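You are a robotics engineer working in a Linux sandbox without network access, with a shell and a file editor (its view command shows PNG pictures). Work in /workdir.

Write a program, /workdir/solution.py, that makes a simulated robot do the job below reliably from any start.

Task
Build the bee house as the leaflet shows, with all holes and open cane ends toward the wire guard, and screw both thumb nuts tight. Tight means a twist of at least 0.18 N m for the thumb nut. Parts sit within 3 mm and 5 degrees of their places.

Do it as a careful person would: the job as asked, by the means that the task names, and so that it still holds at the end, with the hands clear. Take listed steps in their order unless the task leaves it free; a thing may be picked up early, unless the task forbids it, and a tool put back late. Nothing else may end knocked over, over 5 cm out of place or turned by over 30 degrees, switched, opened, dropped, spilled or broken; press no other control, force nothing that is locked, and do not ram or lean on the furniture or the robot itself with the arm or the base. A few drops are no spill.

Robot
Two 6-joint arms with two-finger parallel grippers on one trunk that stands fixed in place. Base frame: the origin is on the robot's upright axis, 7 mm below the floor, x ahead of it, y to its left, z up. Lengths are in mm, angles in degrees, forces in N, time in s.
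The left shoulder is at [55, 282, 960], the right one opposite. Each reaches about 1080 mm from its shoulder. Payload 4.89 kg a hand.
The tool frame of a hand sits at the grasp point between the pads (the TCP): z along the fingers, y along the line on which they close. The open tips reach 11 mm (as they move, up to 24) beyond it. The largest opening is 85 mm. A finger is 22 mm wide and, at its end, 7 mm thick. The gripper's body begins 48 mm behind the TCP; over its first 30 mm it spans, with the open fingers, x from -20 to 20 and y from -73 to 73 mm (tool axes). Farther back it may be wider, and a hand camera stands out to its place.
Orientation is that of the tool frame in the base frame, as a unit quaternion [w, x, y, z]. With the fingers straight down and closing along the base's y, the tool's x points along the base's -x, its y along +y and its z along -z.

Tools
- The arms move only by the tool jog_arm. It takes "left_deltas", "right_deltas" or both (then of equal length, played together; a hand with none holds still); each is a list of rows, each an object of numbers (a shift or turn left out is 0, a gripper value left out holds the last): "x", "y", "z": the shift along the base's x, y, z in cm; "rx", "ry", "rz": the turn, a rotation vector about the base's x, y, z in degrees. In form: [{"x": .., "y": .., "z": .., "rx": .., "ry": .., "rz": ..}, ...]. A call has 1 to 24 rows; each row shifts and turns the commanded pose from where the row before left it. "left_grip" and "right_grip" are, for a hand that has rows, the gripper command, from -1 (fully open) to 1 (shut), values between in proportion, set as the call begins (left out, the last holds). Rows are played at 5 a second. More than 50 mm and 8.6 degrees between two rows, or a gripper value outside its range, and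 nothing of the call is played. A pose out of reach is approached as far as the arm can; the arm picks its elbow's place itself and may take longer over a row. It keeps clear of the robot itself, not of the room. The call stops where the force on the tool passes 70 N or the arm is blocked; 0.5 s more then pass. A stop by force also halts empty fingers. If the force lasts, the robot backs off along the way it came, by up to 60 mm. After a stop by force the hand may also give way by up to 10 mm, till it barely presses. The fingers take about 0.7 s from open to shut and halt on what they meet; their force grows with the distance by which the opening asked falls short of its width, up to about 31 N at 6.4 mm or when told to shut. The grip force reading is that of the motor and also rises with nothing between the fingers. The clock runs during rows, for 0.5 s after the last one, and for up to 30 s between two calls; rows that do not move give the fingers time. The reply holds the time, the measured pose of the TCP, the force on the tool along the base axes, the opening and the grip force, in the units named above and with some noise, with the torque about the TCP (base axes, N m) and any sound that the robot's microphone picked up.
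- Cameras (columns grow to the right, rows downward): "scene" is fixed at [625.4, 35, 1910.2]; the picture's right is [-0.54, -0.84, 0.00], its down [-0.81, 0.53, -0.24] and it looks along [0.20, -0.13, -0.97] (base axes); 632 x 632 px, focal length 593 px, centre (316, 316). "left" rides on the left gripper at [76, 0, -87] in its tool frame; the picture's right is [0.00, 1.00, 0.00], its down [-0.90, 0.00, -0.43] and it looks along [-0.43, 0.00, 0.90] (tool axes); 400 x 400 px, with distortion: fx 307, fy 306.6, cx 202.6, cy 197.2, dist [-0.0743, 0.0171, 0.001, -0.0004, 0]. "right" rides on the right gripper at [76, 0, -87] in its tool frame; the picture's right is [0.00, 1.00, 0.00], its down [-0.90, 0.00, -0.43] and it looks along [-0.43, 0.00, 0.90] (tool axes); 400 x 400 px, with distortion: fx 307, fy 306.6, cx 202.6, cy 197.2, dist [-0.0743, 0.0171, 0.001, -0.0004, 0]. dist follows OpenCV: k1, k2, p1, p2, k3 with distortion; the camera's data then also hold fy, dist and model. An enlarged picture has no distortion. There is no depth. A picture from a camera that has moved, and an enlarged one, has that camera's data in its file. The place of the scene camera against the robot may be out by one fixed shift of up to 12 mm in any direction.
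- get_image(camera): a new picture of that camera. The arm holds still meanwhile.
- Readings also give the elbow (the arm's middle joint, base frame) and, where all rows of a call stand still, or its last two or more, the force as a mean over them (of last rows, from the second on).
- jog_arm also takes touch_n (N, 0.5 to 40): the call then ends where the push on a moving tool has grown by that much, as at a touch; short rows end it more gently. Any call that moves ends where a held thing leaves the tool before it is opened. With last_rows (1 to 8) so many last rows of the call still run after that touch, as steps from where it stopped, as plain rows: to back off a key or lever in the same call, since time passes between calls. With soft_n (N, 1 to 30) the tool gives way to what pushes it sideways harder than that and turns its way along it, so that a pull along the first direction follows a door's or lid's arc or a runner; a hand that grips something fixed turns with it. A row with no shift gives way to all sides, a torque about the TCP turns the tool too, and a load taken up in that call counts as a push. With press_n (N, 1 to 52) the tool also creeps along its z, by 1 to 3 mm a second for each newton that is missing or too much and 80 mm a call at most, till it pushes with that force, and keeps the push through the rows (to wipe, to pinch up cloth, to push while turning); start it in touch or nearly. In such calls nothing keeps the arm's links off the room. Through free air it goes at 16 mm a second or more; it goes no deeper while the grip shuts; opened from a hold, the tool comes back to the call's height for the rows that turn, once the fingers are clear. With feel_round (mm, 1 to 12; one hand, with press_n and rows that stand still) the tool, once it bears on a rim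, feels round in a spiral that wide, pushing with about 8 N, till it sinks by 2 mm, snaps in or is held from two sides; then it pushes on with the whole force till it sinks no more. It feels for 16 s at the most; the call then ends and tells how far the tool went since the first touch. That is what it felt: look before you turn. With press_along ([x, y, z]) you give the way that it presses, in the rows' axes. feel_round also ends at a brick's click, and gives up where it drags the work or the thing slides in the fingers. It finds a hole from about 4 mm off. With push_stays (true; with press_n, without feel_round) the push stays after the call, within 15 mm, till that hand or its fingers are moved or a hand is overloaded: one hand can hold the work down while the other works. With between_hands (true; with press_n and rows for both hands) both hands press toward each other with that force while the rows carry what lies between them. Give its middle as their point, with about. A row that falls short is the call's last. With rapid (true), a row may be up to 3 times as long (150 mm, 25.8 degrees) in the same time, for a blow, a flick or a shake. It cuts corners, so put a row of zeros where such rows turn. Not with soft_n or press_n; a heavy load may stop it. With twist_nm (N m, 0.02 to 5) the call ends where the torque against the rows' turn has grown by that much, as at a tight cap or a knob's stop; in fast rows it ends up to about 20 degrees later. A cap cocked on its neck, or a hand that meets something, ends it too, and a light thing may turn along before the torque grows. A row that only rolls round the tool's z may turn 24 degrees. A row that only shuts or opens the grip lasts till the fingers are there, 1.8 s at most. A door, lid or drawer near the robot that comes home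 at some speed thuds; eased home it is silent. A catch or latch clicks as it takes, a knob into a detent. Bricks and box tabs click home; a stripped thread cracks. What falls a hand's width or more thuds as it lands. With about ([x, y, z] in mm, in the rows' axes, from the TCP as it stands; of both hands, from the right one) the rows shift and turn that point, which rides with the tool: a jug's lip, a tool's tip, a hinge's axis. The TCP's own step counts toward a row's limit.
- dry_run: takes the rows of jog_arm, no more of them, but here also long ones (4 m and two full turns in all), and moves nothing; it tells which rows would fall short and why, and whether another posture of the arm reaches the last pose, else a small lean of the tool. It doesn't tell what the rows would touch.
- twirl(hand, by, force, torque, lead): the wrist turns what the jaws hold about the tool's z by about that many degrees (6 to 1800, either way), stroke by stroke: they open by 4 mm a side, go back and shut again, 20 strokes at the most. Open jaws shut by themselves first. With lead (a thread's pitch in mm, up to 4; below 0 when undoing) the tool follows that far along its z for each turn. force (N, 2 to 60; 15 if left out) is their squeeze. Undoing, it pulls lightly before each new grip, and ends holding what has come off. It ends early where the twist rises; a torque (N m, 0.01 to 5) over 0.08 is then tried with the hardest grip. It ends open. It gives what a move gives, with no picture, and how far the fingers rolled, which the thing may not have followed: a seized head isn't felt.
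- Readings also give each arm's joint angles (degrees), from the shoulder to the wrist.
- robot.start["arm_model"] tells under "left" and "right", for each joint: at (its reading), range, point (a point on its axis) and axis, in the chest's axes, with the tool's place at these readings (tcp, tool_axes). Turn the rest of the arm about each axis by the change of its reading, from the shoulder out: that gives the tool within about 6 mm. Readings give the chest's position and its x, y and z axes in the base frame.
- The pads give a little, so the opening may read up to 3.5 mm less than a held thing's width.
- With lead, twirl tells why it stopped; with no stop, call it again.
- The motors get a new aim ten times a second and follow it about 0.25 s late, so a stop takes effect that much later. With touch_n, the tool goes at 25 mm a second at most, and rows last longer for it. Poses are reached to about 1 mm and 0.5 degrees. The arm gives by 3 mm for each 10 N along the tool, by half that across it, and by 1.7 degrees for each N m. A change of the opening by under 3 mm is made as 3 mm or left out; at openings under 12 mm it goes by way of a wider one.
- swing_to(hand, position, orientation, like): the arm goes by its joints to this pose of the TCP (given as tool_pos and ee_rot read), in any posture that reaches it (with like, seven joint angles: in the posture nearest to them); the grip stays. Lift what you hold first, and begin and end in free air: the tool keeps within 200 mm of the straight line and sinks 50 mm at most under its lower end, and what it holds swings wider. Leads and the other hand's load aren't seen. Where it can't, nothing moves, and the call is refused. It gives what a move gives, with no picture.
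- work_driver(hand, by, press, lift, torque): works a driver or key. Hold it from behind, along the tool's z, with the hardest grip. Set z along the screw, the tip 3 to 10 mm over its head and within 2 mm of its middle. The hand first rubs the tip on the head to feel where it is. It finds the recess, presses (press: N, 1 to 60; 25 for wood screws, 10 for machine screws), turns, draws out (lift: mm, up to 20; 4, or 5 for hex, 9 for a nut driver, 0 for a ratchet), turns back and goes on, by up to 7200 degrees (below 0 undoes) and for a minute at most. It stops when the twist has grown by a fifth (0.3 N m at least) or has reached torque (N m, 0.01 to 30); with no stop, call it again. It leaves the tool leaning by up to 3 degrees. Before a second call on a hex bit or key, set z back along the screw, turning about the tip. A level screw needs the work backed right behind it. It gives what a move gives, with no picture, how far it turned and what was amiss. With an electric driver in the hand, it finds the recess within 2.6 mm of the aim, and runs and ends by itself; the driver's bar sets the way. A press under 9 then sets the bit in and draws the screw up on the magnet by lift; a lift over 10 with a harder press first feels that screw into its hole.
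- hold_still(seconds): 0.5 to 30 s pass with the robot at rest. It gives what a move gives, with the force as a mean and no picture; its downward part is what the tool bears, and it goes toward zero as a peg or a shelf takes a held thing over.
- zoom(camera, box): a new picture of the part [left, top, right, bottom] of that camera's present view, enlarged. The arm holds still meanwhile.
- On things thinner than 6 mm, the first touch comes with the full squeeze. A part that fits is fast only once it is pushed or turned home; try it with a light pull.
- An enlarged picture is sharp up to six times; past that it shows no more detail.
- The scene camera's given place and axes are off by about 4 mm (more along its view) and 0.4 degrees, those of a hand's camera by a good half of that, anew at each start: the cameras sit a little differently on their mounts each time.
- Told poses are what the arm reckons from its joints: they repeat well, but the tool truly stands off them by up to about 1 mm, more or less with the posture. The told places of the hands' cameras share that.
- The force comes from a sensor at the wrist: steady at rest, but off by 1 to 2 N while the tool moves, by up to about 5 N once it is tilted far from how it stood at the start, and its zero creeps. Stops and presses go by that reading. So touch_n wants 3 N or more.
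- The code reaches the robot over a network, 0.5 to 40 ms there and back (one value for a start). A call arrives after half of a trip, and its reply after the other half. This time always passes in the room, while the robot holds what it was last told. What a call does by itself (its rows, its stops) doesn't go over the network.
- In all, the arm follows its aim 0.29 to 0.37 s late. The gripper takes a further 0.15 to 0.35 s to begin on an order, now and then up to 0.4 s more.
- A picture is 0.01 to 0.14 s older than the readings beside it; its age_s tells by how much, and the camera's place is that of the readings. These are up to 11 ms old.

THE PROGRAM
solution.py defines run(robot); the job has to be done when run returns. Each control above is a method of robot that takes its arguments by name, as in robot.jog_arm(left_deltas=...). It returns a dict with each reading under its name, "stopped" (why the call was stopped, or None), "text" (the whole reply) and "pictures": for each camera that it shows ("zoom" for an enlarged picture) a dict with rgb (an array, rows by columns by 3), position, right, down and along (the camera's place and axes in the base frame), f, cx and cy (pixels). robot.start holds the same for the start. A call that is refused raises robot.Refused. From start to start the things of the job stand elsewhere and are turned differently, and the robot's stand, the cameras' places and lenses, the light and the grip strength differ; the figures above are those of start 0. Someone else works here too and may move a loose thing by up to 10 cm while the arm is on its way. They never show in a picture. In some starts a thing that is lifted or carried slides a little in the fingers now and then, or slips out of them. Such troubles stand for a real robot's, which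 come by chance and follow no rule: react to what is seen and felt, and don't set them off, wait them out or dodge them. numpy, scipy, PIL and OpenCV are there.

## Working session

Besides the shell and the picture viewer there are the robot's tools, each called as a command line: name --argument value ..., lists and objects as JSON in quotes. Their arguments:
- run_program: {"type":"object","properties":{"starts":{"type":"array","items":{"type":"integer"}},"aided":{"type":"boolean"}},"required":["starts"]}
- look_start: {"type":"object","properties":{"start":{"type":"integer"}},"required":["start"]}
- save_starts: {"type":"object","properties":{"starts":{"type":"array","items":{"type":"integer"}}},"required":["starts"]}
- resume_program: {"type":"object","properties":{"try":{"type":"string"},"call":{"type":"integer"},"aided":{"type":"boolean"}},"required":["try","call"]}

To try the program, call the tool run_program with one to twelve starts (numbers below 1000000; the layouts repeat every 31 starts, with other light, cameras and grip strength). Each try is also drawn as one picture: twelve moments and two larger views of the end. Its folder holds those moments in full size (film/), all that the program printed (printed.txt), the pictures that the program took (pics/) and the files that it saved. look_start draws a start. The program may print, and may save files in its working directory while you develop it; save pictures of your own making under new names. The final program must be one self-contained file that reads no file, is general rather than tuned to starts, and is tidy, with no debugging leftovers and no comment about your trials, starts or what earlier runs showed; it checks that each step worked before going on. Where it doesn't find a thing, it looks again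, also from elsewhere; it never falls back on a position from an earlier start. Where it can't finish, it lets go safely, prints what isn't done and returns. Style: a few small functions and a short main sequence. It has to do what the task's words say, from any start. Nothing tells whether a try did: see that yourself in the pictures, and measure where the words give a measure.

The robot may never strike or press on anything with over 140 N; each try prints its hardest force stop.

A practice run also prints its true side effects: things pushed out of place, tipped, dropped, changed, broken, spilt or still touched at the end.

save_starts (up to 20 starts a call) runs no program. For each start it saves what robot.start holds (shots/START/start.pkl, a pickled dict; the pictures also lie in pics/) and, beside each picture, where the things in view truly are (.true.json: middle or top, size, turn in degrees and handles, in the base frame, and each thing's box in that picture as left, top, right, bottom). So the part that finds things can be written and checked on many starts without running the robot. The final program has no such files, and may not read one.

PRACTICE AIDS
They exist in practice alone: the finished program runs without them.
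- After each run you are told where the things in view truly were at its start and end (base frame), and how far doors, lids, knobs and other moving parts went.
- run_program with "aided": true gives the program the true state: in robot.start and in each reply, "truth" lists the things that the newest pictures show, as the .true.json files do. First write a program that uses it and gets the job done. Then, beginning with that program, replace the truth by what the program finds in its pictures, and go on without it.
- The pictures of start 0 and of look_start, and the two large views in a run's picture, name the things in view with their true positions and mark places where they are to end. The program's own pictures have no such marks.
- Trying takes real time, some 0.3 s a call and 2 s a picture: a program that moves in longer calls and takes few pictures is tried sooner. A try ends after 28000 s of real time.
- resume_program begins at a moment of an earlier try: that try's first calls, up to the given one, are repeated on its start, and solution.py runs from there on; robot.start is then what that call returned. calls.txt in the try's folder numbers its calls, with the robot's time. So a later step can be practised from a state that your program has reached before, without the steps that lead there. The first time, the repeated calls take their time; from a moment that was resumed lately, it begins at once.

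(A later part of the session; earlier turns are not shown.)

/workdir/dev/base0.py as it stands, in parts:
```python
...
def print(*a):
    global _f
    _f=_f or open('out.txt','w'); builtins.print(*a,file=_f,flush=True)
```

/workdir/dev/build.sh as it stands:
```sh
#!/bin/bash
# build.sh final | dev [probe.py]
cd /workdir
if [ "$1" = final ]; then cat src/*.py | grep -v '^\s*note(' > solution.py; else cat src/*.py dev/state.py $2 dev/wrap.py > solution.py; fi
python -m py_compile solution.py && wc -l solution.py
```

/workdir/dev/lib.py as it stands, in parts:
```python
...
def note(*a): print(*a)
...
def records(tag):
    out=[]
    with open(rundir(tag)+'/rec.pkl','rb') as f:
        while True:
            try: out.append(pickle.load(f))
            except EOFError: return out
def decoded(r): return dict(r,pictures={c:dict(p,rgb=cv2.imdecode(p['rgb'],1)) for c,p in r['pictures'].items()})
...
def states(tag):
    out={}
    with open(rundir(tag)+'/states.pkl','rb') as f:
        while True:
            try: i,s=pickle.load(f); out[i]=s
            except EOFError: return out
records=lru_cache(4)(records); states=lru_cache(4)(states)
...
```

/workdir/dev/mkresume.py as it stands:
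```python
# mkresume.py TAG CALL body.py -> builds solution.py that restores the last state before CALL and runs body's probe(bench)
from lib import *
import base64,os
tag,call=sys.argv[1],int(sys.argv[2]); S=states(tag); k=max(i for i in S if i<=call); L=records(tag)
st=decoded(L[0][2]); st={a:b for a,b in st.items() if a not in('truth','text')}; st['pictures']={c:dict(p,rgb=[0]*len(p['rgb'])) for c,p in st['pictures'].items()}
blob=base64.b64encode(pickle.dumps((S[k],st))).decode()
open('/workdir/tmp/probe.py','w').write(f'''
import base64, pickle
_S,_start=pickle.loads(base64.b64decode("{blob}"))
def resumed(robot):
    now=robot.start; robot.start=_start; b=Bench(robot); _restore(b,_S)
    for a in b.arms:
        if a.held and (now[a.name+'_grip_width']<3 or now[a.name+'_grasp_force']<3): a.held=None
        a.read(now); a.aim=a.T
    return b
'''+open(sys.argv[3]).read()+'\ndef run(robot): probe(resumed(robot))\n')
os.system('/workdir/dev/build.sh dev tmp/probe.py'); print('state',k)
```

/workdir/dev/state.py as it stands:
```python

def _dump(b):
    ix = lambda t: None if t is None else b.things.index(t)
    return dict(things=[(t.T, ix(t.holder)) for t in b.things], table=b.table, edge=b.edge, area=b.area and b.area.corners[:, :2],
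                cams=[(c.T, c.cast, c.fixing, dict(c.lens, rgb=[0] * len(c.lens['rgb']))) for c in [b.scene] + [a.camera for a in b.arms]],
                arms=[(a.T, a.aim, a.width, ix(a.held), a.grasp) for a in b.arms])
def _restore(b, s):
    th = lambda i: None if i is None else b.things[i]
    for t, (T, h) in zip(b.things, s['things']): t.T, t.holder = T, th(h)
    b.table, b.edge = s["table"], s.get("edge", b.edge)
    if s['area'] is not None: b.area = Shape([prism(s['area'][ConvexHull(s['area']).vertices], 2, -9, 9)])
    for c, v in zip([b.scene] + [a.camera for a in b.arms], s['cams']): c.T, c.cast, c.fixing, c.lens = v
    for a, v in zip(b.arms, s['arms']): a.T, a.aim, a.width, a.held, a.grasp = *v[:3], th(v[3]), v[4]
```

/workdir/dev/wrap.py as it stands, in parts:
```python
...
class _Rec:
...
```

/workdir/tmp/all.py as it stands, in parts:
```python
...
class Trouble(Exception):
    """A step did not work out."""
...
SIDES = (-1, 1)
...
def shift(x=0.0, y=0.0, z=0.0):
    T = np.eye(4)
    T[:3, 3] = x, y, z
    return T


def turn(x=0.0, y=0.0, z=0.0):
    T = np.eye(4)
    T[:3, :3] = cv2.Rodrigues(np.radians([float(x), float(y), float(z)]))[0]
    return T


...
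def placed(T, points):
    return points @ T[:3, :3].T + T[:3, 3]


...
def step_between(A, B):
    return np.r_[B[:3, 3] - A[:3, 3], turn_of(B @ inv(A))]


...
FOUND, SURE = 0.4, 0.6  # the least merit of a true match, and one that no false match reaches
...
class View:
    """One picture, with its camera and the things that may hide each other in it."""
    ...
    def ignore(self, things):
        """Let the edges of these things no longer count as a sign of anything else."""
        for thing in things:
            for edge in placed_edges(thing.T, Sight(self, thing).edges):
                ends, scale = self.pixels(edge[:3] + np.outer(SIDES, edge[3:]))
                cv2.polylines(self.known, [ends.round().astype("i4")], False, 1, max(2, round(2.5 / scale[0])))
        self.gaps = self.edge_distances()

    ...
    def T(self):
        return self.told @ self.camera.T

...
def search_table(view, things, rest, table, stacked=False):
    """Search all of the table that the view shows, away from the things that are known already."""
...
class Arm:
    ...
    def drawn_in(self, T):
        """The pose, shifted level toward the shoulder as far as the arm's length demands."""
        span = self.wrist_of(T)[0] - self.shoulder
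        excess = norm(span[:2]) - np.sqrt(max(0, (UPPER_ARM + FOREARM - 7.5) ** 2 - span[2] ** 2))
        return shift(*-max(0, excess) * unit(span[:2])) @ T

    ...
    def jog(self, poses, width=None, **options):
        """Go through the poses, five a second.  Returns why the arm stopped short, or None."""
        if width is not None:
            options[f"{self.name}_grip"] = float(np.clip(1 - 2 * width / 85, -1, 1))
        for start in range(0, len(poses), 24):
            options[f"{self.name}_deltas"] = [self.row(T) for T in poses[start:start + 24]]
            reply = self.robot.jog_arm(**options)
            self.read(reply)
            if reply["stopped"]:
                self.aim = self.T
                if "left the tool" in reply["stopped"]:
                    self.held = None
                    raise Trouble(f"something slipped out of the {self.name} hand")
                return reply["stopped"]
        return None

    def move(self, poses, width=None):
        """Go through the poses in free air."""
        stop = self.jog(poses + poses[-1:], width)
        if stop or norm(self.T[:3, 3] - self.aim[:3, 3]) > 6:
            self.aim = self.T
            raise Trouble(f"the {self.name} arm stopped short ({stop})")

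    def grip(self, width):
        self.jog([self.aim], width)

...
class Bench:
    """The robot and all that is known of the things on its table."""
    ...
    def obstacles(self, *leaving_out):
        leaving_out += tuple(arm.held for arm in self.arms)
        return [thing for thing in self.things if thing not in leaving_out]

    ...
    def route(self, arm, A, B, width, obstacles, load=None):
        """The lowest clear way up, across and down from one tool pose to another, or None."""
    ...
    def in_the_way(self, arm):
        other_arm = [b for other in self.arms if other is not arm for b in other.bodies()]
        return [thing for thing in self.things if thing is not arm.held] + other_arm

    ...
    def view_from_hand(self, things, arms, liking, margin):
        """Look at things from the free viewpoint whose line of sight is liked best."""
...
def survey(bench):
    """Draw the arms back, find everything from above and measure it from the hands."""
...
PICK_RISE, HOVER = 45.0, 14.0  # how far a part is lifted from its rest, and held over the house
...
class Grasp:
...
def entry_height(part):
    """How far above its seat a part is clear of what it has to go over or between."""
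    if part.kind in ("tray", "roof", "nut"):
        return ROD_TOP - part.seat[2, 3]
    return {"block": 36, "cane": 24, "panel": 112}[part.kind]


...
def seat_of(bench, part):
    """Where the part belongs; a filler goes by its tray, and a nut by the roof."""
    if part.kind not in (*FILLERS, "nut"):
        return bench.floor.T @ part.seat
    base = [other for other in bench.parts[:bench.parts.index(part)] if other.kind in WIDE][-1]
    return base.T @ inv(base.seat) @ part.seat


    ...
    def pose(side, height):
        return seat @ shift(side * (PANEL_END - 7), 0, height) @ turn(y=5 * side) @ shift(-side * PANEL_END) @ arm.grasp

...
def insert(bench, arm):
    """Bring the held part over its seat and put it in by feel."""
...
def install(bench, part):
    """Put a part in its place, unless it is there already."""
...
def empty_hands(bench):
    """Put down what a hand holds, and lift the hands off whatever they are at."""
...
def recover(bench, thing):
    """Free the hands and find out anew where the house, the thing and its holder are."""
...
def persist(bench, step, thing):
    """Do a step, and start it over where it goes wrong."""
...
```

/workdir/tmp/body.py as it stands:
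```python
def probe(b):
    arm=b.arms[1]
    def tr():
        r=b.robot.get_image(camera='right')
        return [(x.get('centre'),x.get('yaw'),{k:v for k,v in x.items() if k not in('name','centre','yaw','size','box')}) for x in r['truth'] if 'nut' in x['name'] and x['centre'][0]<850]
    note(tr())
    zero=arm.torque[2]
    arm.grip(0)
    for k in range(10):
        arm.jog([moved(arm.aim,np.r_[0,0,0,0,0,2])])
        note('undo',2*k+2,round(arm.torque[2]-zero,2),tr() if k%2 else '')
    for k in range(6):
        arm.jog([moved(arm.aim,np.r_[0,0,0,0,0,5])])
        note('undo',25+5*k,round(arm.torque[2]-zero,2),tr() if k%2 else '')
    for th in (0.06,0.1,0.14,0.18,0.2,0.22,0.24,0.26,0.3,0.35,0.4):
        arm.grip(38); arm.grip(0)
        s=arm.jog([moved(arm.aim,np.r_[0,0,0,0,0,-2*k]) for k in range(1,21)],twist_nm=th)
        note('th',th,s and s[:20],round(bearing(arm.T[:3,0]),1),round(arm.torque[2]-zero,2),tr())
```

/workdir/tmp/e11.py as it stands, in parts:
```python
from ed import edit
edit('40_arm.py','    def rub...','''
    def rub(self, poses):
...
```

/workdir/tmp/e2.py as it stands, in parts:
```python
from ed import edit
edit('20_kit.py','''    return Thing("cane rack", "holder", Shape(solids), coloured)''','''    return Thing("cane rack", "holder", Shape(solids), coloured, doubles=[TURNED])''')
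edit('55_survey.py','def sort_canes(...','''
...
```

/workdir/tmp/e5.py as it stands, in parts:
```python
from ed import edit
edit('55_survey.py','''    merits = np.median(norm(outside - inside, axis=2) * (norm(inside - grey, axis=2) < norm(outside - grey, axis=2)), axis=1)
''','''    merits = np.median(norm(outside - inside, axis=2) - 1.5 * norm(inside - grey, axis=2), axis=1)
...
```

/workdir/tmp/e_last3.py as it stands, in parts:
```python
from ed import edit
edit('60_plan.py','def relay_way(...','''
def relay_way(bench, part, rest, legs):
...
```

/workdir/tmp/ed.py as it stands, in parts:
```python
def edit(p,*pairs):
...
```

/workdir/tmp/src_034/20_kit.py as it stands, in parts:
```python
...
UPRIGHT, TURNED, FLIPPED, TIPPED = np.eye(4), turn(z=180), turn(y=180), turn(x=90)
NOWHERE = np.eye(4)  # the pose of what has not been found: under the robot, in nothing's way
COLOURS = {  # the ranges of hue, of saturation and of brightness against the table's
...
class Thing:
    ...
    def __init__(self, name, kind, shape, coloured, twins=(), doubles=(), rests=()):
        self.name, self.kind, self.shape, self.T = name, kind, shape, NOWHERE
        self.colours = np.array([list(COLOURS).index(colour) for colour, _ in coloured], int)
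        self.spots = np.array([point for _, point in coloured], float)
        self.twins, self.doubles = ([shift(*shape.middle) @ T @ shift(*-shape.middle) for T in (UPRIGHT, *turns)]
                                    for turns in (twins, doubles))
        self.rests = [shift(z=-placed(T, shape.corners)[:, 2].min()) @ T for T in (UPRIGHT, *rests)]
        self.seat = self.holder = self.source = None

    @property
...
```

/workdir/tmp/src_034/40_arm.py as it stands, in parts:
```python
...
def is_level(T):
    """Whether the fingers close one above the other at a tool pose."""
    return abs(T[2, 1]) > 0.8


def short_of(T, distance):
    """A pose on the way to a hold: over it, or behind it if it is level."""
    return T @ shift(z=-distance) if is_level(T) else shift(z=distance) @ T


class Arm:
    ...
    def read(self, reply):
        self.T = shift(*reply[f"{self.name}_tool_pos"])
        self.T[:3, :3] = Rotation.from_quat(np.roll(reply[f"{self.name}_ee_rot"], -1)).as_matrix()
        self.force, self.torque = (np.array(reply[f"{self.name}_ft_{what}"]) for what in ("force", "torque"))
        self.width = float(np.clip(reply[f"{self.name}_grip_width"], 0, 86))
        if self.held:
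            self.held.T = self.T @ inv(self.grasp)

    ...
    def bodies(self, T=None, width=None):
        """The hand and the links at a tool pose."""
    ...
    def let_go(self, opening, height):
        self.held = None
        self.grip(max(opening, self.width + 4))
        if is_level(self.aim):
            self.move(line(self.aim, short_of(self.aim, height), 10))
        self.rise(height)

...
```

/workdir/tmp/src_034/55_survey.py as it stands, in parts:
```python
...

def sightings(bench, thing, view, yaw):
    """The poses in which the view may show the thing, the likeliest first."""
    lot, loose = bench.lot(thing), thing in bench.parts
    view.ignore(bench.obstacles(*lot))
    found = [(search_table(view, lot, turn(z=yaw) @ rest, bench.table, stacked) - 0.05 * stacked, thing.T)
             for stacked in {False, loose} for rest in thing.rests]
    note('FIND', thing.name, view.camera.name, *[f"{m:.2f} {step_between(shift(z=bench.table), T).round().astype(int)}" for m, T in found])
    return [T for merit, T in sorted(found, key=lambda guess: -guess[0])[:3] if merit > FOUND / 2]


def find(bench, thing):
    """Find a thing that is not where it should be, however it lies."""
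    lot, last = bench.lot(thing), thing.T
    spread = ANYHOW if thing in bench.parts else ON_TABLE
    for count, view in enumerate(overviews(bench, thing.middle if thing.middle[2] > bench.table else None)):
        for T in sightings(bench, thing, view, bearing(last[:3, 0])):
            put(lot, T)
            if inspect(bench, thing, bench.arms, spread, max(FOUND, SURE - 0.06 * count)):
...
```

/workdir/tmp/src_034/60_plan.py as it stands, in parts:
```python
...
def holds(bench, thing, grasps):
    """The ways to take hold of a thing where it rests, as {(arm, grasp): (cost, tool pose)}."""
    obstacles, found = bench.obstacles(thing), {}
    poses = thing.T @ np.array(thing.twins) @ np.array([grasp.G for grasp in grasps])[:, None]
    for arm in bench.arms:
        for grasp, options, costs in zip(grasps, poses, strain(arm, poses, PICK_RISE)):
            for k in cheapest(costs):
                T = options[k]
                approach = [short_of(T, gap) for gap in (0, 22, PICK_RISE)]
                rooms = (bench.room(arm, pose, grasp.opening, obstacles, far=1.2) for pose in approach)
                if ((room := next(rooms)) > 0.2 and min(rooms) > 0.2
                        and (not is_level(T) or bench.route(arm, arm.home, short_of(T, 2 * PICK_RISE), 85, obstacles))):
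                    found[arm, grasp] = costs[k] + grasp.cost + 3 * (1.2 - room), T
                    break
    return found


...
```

```bash
cd /workdir/tmp; python - <<'E'
from ed import edit
edit('20_kit.py', '''        self.rests = [shift(z=-placed(T, shape.corners)[:, 2].min()) @ T for T in (UPRIGHT, *rests)]
        self.seat = self.holder = self.source = None
''', '''        self.rests = [self.grounded(T) for T in (UPRIGHT, *rests)]
        self.seat = self.holder = self.source = None

    def grounded(self, T):
        return shift(z=-placed(T, self.shape.corners)[:, 2].min()) @ T
''',
'''NOWHERE = np.eye(4) ''', '''LEANS = [turn(*angle * axis) for axis in np.eye(3)[:2] for angle in (-70, -40, 40, 70)]
NOWHERE = np.eye(4) ''')
edit('55_survey.py', 'def sightings(...', '''
def sightings(bench, thing, view, yaw):
    """The poses in which the view may show the thing, the likeliest first."""
    def search(rests, stacked):
        return [(search_table(view, lot, turn(z=yaw) @ rest, bench.table, stacked) - 0.05 * stacked, thing.T)
                for rest in rests]

    lot = bench.lot(thing)
    view.ignore(bench.obstacles(*lot))
    found = search(thing.rests, False)
    if thing in bench.parts:
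        found += search(thing.rests, True)
        if max(merit for merit, _ in found) < FOUND:
            found += search(map(thing.grounded, LEANS), True)
    note('FIND', thing.name, view.camera.name, *[f"{m:.2f} {step_between(shift(z=bench.table), T).round().astype(int)}" for m, T in found])
    return [T for merit, T in sorted(found, key=lambda guess: -guess[0])[:3] if merit > FOUND / 2]
''')
edit('40_arm.py', 'def is_level(...', '''
def is_askew(T):
    """Whether one finger is higher than the other at a tool pose."""
    return abs(T[2, 1]) > 0.12
''', 'def short_of(...', '''
def short_of(T, distance):
    """A pose on the way to a hold: over it, or behind it if it is askew."""
    return T @ shift(z=-distance) if is_askew(T) else shift(z=distance) @ T
''', 'if is_level(self.aim)', 'if is_askew(self.aim)')
edit('60_plan.py', 'not is_level(T)', 'not is_askew(T)')
E
cd ..; sed -n 60,100p dev/lib.py; cat > tmp/t.py <<'E'
import sys; sys.path.insert(0,"/workdir/dev")
from lib import *
exec(open('/workdir/dev/state.py').read())
tag='038:256'; S=states(tag)
b,V,_=None,None,None
L=records(tag); L0=records('033:256')
class R: start=decoded(L0[0][2])
for i in (92,93,101,121):
    b=Bench(R); _restore(b,S[i]); n,k,rep=L[i]
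    cam={'scene':b.scene,'left':b.arms[0].camera,'right':b.arms[1].camera}[k['camera']]
    v=View(decoded(rep)['pictures']['zoom'],cam,b.things+[x for a in b.arms for x in a.bodies()])
    t=[p for p in b.parts if p.name=='blue tray'][0]; t0=time.time()
    r=sightings(b,t,v,-50); print(i,time.time()-t0,[placed(T,t.shape.middle).round() for T in r])
E
python tmp/t.py
```

```text
                used.append(x); t.T=shift(*x['centre'])@turn(z=x['yaw'])@shift(*-t.shape.middle); break
    C=pickle.load(open(f'/workdir/tmp/coarse{s}.pkl','rb')); D=dict(C)
    off=np.median([t.T[:3,3]-D[t.name][:3,3] for t in b.of_kind('tray','floor') if D[t.name] is not None and t.T is not None],0); b.table=740+off[2]
    for t in b.things:
        for i,(n,T) in enumerate(C):
            if n==t.name and T is not None and t.T is None: t.T=shift(*off)@T; C[i]=(n,None); break
    b.leaflet.T=b.leaflet.T@turn(z=90)
    cs=[c for c in b.of_kind('cane') if c.T is not None]
    if len(cs)==9: b.rack.T=shift(*np.mean([c.T[:2,3] for c in cs],0),b.table)@turn(z=bearing(cs[0].T[:3,0]))
    g,p=b.of_kind('panel')
    if p.T is not None:
        k=np.sign((b.stand.T[:3,3]-p.T[:3,3])@p.T[:3,1]) if b.stand.T is not None else -1
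        g.T=p.T@shift(y=44*k); b.stand.T=p.T@shift(0,22*k,-6)
    for c in cs: c.holder=b.rack
    g.holder=p.holder=b.stand
    for a in b.arms: a.T=a.aim=a.home
    keep=b.things; b.things=[t for t in keep if t.T is not None]; b.mark_area(); b.things=keep
    for t in b.things: t.T=np.eye(4) if t.T is None else t.T
    return b
exec(open('/workdir/dev/state.py').read())
def states(tag):
    out={}
    with open(rundir(tag)+'/states.pkl','rb') as f:
        while True:
            try: i,s=pickle.load(f); out[i]=s
            except EOFError: return out
records=lru_cache(4)(records); states=lru_cache(4)(states)
@lru_cache(4)
def bench_of(tag): return Bench(Replay(tag))
def moment(tag,*calls):
    b=bench_of(tag); _restore(b,states(tag)[calls[-1]]); L=records(tag); vs=[]
    for i in calls:
        cam={'scene':b.scene,'left':b.arms[0].camera,'right':b.arms[1].camera}[L[i][1]['camera']]
        vs.append(View(decoded(L[i][2])['pictures']['zoom'],cam,b.things+[x for a in b.arms for x in a.bodies()]))
    return b,cam.arm,vs
def restate(tag):
    ns={}; src=open(rundir(tag)+'/solution.py').read().split('# ---- development recorder')[0]; exec(src,ns); ns['note']=lambda *a:None
    r=Replay(tag); look=ns['Bench'].look; f=open(rundir(tag)+'/states.pkl','wb')
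    def looked(b,*a,**k):
        v=look(b,*a,**k); pickle.dump((r.i,_dump(b)),f); f.flush(); return v
    ns['Bench'].look=looked
FIND blue tray scene 0.13 [900 146   0   0   0 -51] 0.04 [900 150   1   2  -1 -54] 0.07 [870  97 159 -57  48 -68] 0.17 [867 116  77 -36  17 -47] 0.14 [872 113  81  27 -14 -48] 0.12 [880 128  88  75 -28 -42] 0.07 [935  50  95 -34 -64 -49] 0.25 [ 904   79   75  -50  -19 -131] 0.24 [932 104  47 -15  40  39] 0.18 [884  47 116  -3  70   6]
92 4.3081748485565186 [array([910.,  85., 834.]), array([939., 109., 806.])]
FIND blue tray scene 0.00 [   0    0 -749    0    0    0] -0.05 [   0    0 -749    0    0    0] 0.10 [985  78  45 -70   1   0] 0.07 [928  39  62 -35  21 -57] -0.05 [   0    0 -749    0    0    0] 0.24 [943  49  44  61 -40 -66] 0.12 [903  44 118 -32 -66 -44] 0.24 [ 925   96   71  -48  -23 -131] 0.25 [920  93  78 -14  42  38] 0.13 [893  50 107  -5  68   7]
93 4.016420841217041 [array([927.,  98., 836.]), array([932.,  45., 798.]), array([931., 102., 830.])]
FIND blue tray left 0.19 [966  65   0   0   0 -48] 0.15 [965  66   2  -3   0 -49] 0.10 [968  15  45 -67  24 -37] 0.28 [940  74  34 -37  23 -71] 0.18 [930  68  23  30 -24 -63] 0.18 [941  75  46  64 -41 -51] 0.15 [ 925   14   94  -71  -42 -102] 0.18 [ 912   79   67  -49  -16 -129] 0.24 [897  88  58   8  38 -22] 0.10 [880 106  97  55  55 -78]
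101 4.653846502304077 [array([948.,  77., 793.]), array([904.,  85., 817.])]
FIND blue tray left 0.34 [954  65   0   0   0 -90] 0.36 [949  67   2  -2   6 -92] 0.34 [950  54  55 -65  37 -51] 0.29 [924  71  38 -34  24 -67] 0.25 [ 915   58   40   23  -37 -111] 0.14 [936  98  47  62 -43 -59] 0.28 [ 900  109  115  -82  -26 -119] 0.28 [ 885   82   71  -51  -21 -132] 0.34 [891 123  73  12  39 -35] 0.34 [913  99  91 -21  68  25]
121 3.086793899536133 [array([950.,  67., 763.]), array([954.,  65., 762.]), array([960.,  60., 808.])]
```

```bash
cd /workdir/tmp; python - <<'E'
from ed import edit
edit('20_kit.py', '''LEANS = [turn(*angle * axis) for axis in np.eye(3)[:2] for angle in (-70, -40, 40, 70)]''','''LEANS = [turn(*side * angle * axis) for side, angle, axis in product(SIDES, (36, 54, 72), np.eye(3)[:2])]''')
edit('55_survey.py', '''        if max(merit for merit, _ in found) < FOUND:
            found += search(map(thing.grounded, LEANS), True)
''', '''    if thing.kind in ("tray", "panel", "roof") and max(merit for merit, _ in found) < FOUND:
        found += search([thing.grounded(lean @ thing.rests[-1]) for lean in LEANS], True)
''')
E
cd ..; python tmp/t.py | grep -v FIND; cat > tmp/p_x.py <<'E'
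def probe(bench):
    part = [p for p in bench.parts if p.name == "blue tray"][0]
    part.T = shift(921.9, -33.5, 943) @ turn(z=-50)
    done = []
    def step(bench, part):
        if done: return install(bench, part)
        done.append(1); raise Trouble("dropped")
    persist(bench, step, part)
E
cd dev; python mkresume.py 038:256 92 ../tmp/p_x.py; sed -n '330,338p' ../runs/038_start256/calls.txt
```

```text
92 6.459178447723389 [array([912.,  87., 841.]), array([905.,  80., 848.])]
93 5.923096656799316 [array([910.,  85., 841.]), array([909.,  76., 848.]), array([934.,  44., 797.])]
101 6.6981635093688965 [array([905.,  90., 847.]), array([913.,  88., 832.]), array([947.,  77., 796.])]
121 4.5077385902404785 [array([903.,  87., 841.]), array([903.,  80., 805.]), array([950.,  67., 763.])]
2005 solution.py
state 92
330 876.3 s jog_arm
331 877.6 s jog_arm
332 879.3 s jog_arm
333 882.4 s jog_arm
334 887.9 s jog_arm
335 890.0 s jog_arm
336 890.0 s zoom
337 891.1 s zoom
338 897.5 s jog_arm
```

resume_program --try "038_start256" --call 336

```text
start 256: the program ran to its end; ended at 890 s after 0 calls; force stops 0; side effects: none; picture: runs/039_start256/film.png
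truly, at the start (base frame, mm): bee house floor middle [920.0, -38.0, 838.0], turned -67.0 degrees; nest tray middle [831.0, 208.0, 772.0], turned -82.0 degrees; drilled block middle [800.0, -416.0, 767.0], turned 55.0 degrees; drilled block middle [873.0, -544.0, 767.0], turned -139.0 degrees; nest tray middle [962.0, 247.0, 765.0], turned -81.0 degrees; thick bamboo cane middle [731.0, -50.0, 764.0], turned -86.0 degrees; thick bamboo cane middle [735.0, -116.0, 764.0], turned -86.0 degrees; thick bamboo cane middle [740.0, -181.0, 764.0], turned 94.0 degrees; thick bamboo cane middle [745.0, -251.0, 764.0], turned -86.0 degrees; nest tray middle [696.0, 172.0, 762.0], turned -75.0 degrees; thin bamboo cane middle [729.0, -20.0, 762.0], turned -86.0 degrees; thin bamboo cane middle [733.0, -85.0, 762.0], turned 94.0 degrees; thin bamboo cane middle [738.0, -151.0, 762.0], turned -86.0 degrees; thin bamboo cane middle [742.0, -217.0, 762.0], turned -86.0 degrees; thin bamboo cane middle [747.0, -283.0, 762.0], turned -86.0 degrees; back panel middle [761.0, 397.0, 811.0], turned 14.0 degrees
truly, at the end (base frame, mm): bee house floor middle [910.0, -38.0, 838.0], turned -56.0 degrees; nest tray middle [909.0, -38.0, 796.0], turned -56.0 degrees; drilled block middle [889.0, -8.0, 799.0], turned -56.0 degrees; drilled block middle [930.0, -68.0, 799.0], turned -56.0 degrees; nest tray middle [909.0, -38.0, 833.0], turned -56.0 degrees; thick bamboo cane middle [918.0, -53.0, 834.0], turned -56.0 degrees; thick bamboo cane middle [895.0, -26.0, 834.0], turned -56.0 degrees; thick bamboo cane middle [938.0, -83.0, 834.0], turned -56.0 degrees; thick bamboo cane middle [876.0, 4.0, 835.0], turned -56.0 degrees; nest tray middle [915.0, 89.0, 836.0], turned 41.0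 degrees; thin bamboo cane middle [729.0, -19.0, 762.0], turned -86.0 degrees; thin bamboo cane middle [733.0, -85.0, 762.0], turned 94.0 degrees; thin bamboo cane middle [738.0, -151.0, 762.0], turned -86.0 degrees; thin bamboo cane middle [742.0, -216.0, 762.0], turned -86.0 degrees; thin bamboo cane middle [747.0, -282.0, 762.0], turned -86.0 degrees; back panel middle [761.0, 397.0, 811.0], turned 14.0 degrees
"scene")
                                    ~~~~~~^^^^^^^^^^^^^^^^
  File "solution.py", line 341, in __init__
    self.lens, self.cast = robot.start["pictures"][name], None
                           ~~~~~~~~~~~~~~~~~~~~~~~^^^^^^
KeyError: 'scene'

real 0 s, cpu 0 s, calls 0
```

```bash
cd /workdir/dev; sed -i 's/L=records(tag)$/L=records(sys.argv[4] if len(sys.argv)>4 else tag)/' mkresume.py; python mkresume.py 038:256 92 ../tmp/p_x.py 033:256
```

```text
2005 solution.py
state 92
```

resume_program --try "038_start256" --call 336

```text
start 256: the program ran to its end; ended at 1019 s after 44 calls; force stops 0; side effects: none; picture: runs/040_start256/film.png
truly, at the start (base frame, mm): bee house floor middle [920.0, -38.0, 838.0], turned -67.0 degrees; nest tray middle [831.0, 208.0, 772.0], turned -82.0 degrees; drilled block middle [800.0, -416.0, 767.0], turned 55.0 degrees; drilled block middle [873.0, -544.0, 767.0], turned -139.0 degrees; nest tray middle [962.0, 247.0, 765.0], turned -81.0 degrees; thick bamboo cane middle [731.0, -50.0, 764.0], turned -86.0 degrees; thick bamboo cane middle [735.0, -116.0, 764.0], turned -86.0 degrees; thick bamboo cane middle [740.0, -181.0, 764.0], turned 94.0 degrees; thick bamboo cane middle [745.0, -251.0, 764.0], turned -86.0 degrees; nest tray middle [696.0, 172.0, 762.0], turned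 -75.0 degrees; thin bamboo cane middle [729.0, -20.0, 762.0], turned -86.0 degrees; thin bamboo cane middle [733.0, -85.0, 762.0], turned 94.0 degrees; thin bamboo cane middle [738.0, -151.0, 762.0], turned -86.0 degrees; thin bamboo cane middle [742.0, -217.0, 762.0], turned -86.0 degrees; thin bamboo cane middle [747.0, -283.0, 762.0], turned -86.0 degrees; back panel middle [761.0, 397.0, 811.0], turned 14.0 degrees
truly, at the end (base frame, mm): bee house floor middle [910.0, -38.0, 838.0], turned -56.0 degrees; nest tray middle [909.0, -38.0, 796.0], turned -56.0 degrees; drilled block middle [889.0, -8.0, 799.0], turned -56.0 degrees; drilled block middle [930.0, -68.0, 799.0], turned -56.0 degrees; nest tray middle [909.0, -38.0, 833.0], turned -56.0 degrees; thick bamboo cane middle [918.0, -53.0, 834.0], turned -56.0 degrees; thick bamboo cane middle [894.0, -26.0, 834.0], turned -56.0 degrees; thick bamboo cane middle [876.0, 4.0, 835.0], turned -56.0 degrees; nest tray middle [909.0, -38.0, 860.0], turned -56.0 degrees; thin bamboo cane middle [729.0, -19.0, 762.0], turned -86.0 degrees; thin bamboo cane middle [733.0, -85.0, 762.0], turned 94.0 degrees; thin bamboo cane middle [742.0, -216.0, 762.0], turned -86.0 degrees; thin bamboo cane middle [747.0, -282.0, 762.0], turned -86.0 degrees; back panel middle [761.0, 397.0, 811.0], turned 14.0 degrees; wire guard middle [771.0, 355.0, 811.0], turned 14.0 degrees; bee house roof middle [996.0, -323.0, 771.0], turned -78.0 degrees
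At the blue tray: dropped.
real 197 s, cpu 31 s, calls 44
```

```bash
cd /workdir; for d in runs/0{1,2,3}*_start*; do [ -f $d/out.txt ] || continue; grep "TROUBLE.*slipped" $d/out.txt | sed "s|^|${d#runs/} |" | sed 's/something slipped out of the//' | cut -c1-120; done | tail -50; grep -h "slipped" runs/03[14]_*/printed.txt runs/029_*/printed.txt | sort | uniq -c
```

```text
019_start64 [304 687s] TROUBLE wire guard  left hand [ 834.66   87.08 1000.77]
019_start70 [471 1026s] TROUBLE thumb nut  right hand [ 944.1  -151.59  954.26]
019_start72 [88 246s] TROUBLE drilled block  right hand [ 766.84 -444.31  960.89]
019_start72 [107 300s] TROUBLE drilled block  right hand [ 768.1  -451.26  941.49]
019_start74 [446 1033s] TROUBLE thumb nut  right hand [ 718.75 -498.78  944.74]
019_start75 [208 474s] TROUBLE thick cane  right hand [ 737.85 -195.57  891.92]
019_start75 [277 643s] TROUBLE thin cane  right hand [ 735.08 -229.28  898.98]
019_start75 [421 980s] TROUBLE back panel  right hand [ 832.15   -8.47 1003.84]
019_start77 [406 938s] TROUBLE back panel  left hand [ 831.08  532.95 1004.8 ]
019_start77 [425 988s] TROUBLE back panel  left hand [825.27 533.72 846.89]
023_start64 [207 506s] TROUBLE blue tray  right hand [697.46 147.7  871.74]
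023_start65 [69 212s] TROUBLE green tray  left hand [756.76 329.23 794.47]
023_start65 [392 945s] TROUBLE roof  right hand [ 896.35 -166.14  784.85]
023_start75 [183 493s] TROUBLE thick cane  right hand [ 745.6  -129.51  788.19]
023_start79 [472 1055s] TROUBLE thumb nut  right hand [ 740.57 -150.16  795.21]
023_start82 [433 1016s] TROUBLE thumb nut  right hand [ 703.64 -479.6   917.06]
024_start64 [12 776s] TROUBLE wire guard  left hand [931.87 200.33 736.74]
025_start64 [10 764s] TROUBLE wire guard  left hand [931.85 200.39 736.71]
026_start204 [482 1159s] TROUBLE wire guard  right hand [783.84 -84.79 952.38]
026_start209 [470 1046s] TROUBLE thumb nut  right hand [ 703.08 -550.63  960.39]
026_start209 [513 1180s] TROUBLE thumb nut  right hand [ 740.88 -418.63  801.52]
026_start209 [847 1903s] TROUBLE thumb nut  right hand [ 863.48 -316.79  958.49]
026_start209 [885 2035s] TROUBLE thumb nut  right hand [ 871.47 -300.17  960.59]
026_start209 [947 2237s] TROUBLE thumb nut  right hand [ 873.12 -284.23  966.24]
026_start209 [987 2367s] TROUBLE thumb nut  right hand [ 862.41 -265.52  944.93]
026_start210 [311 743s] TROUBLE thin cane  right hand [ 678.62 -194.1   957.78]
026_start210 [347 852s] TROUBLE thin cane  right hand [ 752.82 -277.74  957.4 ]
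026_start210 [501 1252s] TROUBLE roof  right hand [ 941.74 -633.19  956.82]
026_start210 [553 1375s] TROUBLE thumb nut  right hand [ 645.29 -533.26  781.88]
026_start211 [116 324s] TROUBLE drilled block  right hand [ 783.59 -447.18  924.04]
026_start211 [317 778s] TROUBLE thin cane  right hand [ 700.08 -246.03  965.77]
027_start213 [158 439s] TROUBLE yellow tray  left hand [951.33  58.68 959.46]
027_start213 [495 1197s] TROUBLE thumb nut  right hand [ 740.92 -411.9   953.81]
027_start216 [324 770s] TROUBLE thin cane  right hand [ 620.61 -480.94  963.28]
027_start219 [71 212s] TROUBLE green tray  right hand [833.92 156.29 800.19]
027_start219 [107 321s] TROUBLE drilled block  right hand [ 674.12 -458.52  791.21]
027_start219 [165 466s] TROUBLE yellow tray  left hand [977.77 156.71 783.88]
027_start219 [444 1099s] TROUBLE roof  right hand [ 898.63 -362.02  960.88]
027_start221 [143 424s] TROUBLE yellow tray  left hand [940.43 291.25 801.65]
033_start247 [437 1012s] TROUBLE back panel  right hand [740.78  -0.51 916.74]
033_start249 [100 298s] TROUBLE drilled block  right hand [ 871.84 -657.22  925.41]
033_start251 [290 695s] TROUBLE thin cane  left hand [690.5   22.91 955.45]
033_start252 [424 1038s] TROUBLE back panel  left hand [682.33 429.52 850.46]
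033_start254 [92 275s] TROUBLE drilled block  right hand [ 605.87 -431.13  910.62]
      2 At the back panel: something slipped out of the left hand.
      1 At the blue tray: something slipped out of the right hand.
      4 At the drilled block: something slipped out of the right hand.
      1 At the green tray: something slipped out of the left hand.
      1 At the green tray: something slipped out of the right hand.
      1 At the roof: something slipped out of the left hand.
      3 At the roof: something slipped out of the right hand.
      3 At the thin cane: something slipped out of the right hand.
      3 At the thumb nut: something slipped out of the right hand.
      2 At the wire guard: something slipped out of the left hand.
      1 At the yellow tray: something slipped out of the right hand.
```

```bash
cd /workdir; cat > tmp/p_stress.py <<'E'
_insert = insert
def insert(bench, arm):
    part = arm.held
    if part.kind in ("tray", "panel", "roof") and not hasattr(part, "tested"):
        part.tested = True
        if _rnd[0].random() < (0.4 if part.kind == "tray" else 0.7):
            T = arm.drawn_in(shift(z=entry_height(part) + HOVER + 15) @ seat_of(bench, part) @ arm.grasp)
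            way = bench.route(arm, arm.aim, T, arm.width, bench.in_the_way(arm), (part, arm.grasp))
            far = _rnd[0].uniform(0, 170)
            way = way[:1 + next(k for k, P in enumerate(way) if norm((P @ inv(arm.grasp) - T @ inv(arm.grasp))[:2, 3]) <= far)]
            arm.move(way); arm.held = None; arm.grip(arm.width + 14); arm.grip(0)
            raise Trouble(f"TEST DROP {far:.0f} @{len(_Rec.log)}")
    _insert(bench, arm)
def persist(bench, step, thing):
    seen = []
    for attempt in range(6):
        try:
            if attempt: recover(bench, thing)
            return step(bench, thing)
        except Trouble as trouble:
            print(f"{thing.name}: {trouble}."); note('TROUBLE', thing.name, trouble, thing.middle)
            if "found" in str(trouble) or seen.count(str(trouble)) > 1: break
            seen.append(str(trouble))
    raise Trouble("failed")
_rnd = [None]
def run(robot):
    _rnd[0] = np.random.default_rng(int(robot.start["pictures"]["scene"]["rgb"].sum()))
    bench = Bench(robot); survey(bench)
    try:
        for s in [(place_floor, bench.floor), *product([install], bench.parts[:-2])]: persist(bench, *s)
        print("OK")
    except Trouble: print("FAILED")
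    with suppress(Exception): empty_hands(bench); bench.view_from_hand(bench.house, bench.arms, lambda s: 5 * s[2], 30)
E
dev/build.sh dev tmp/p_stress.py
```

```text
2019 solution.py
```

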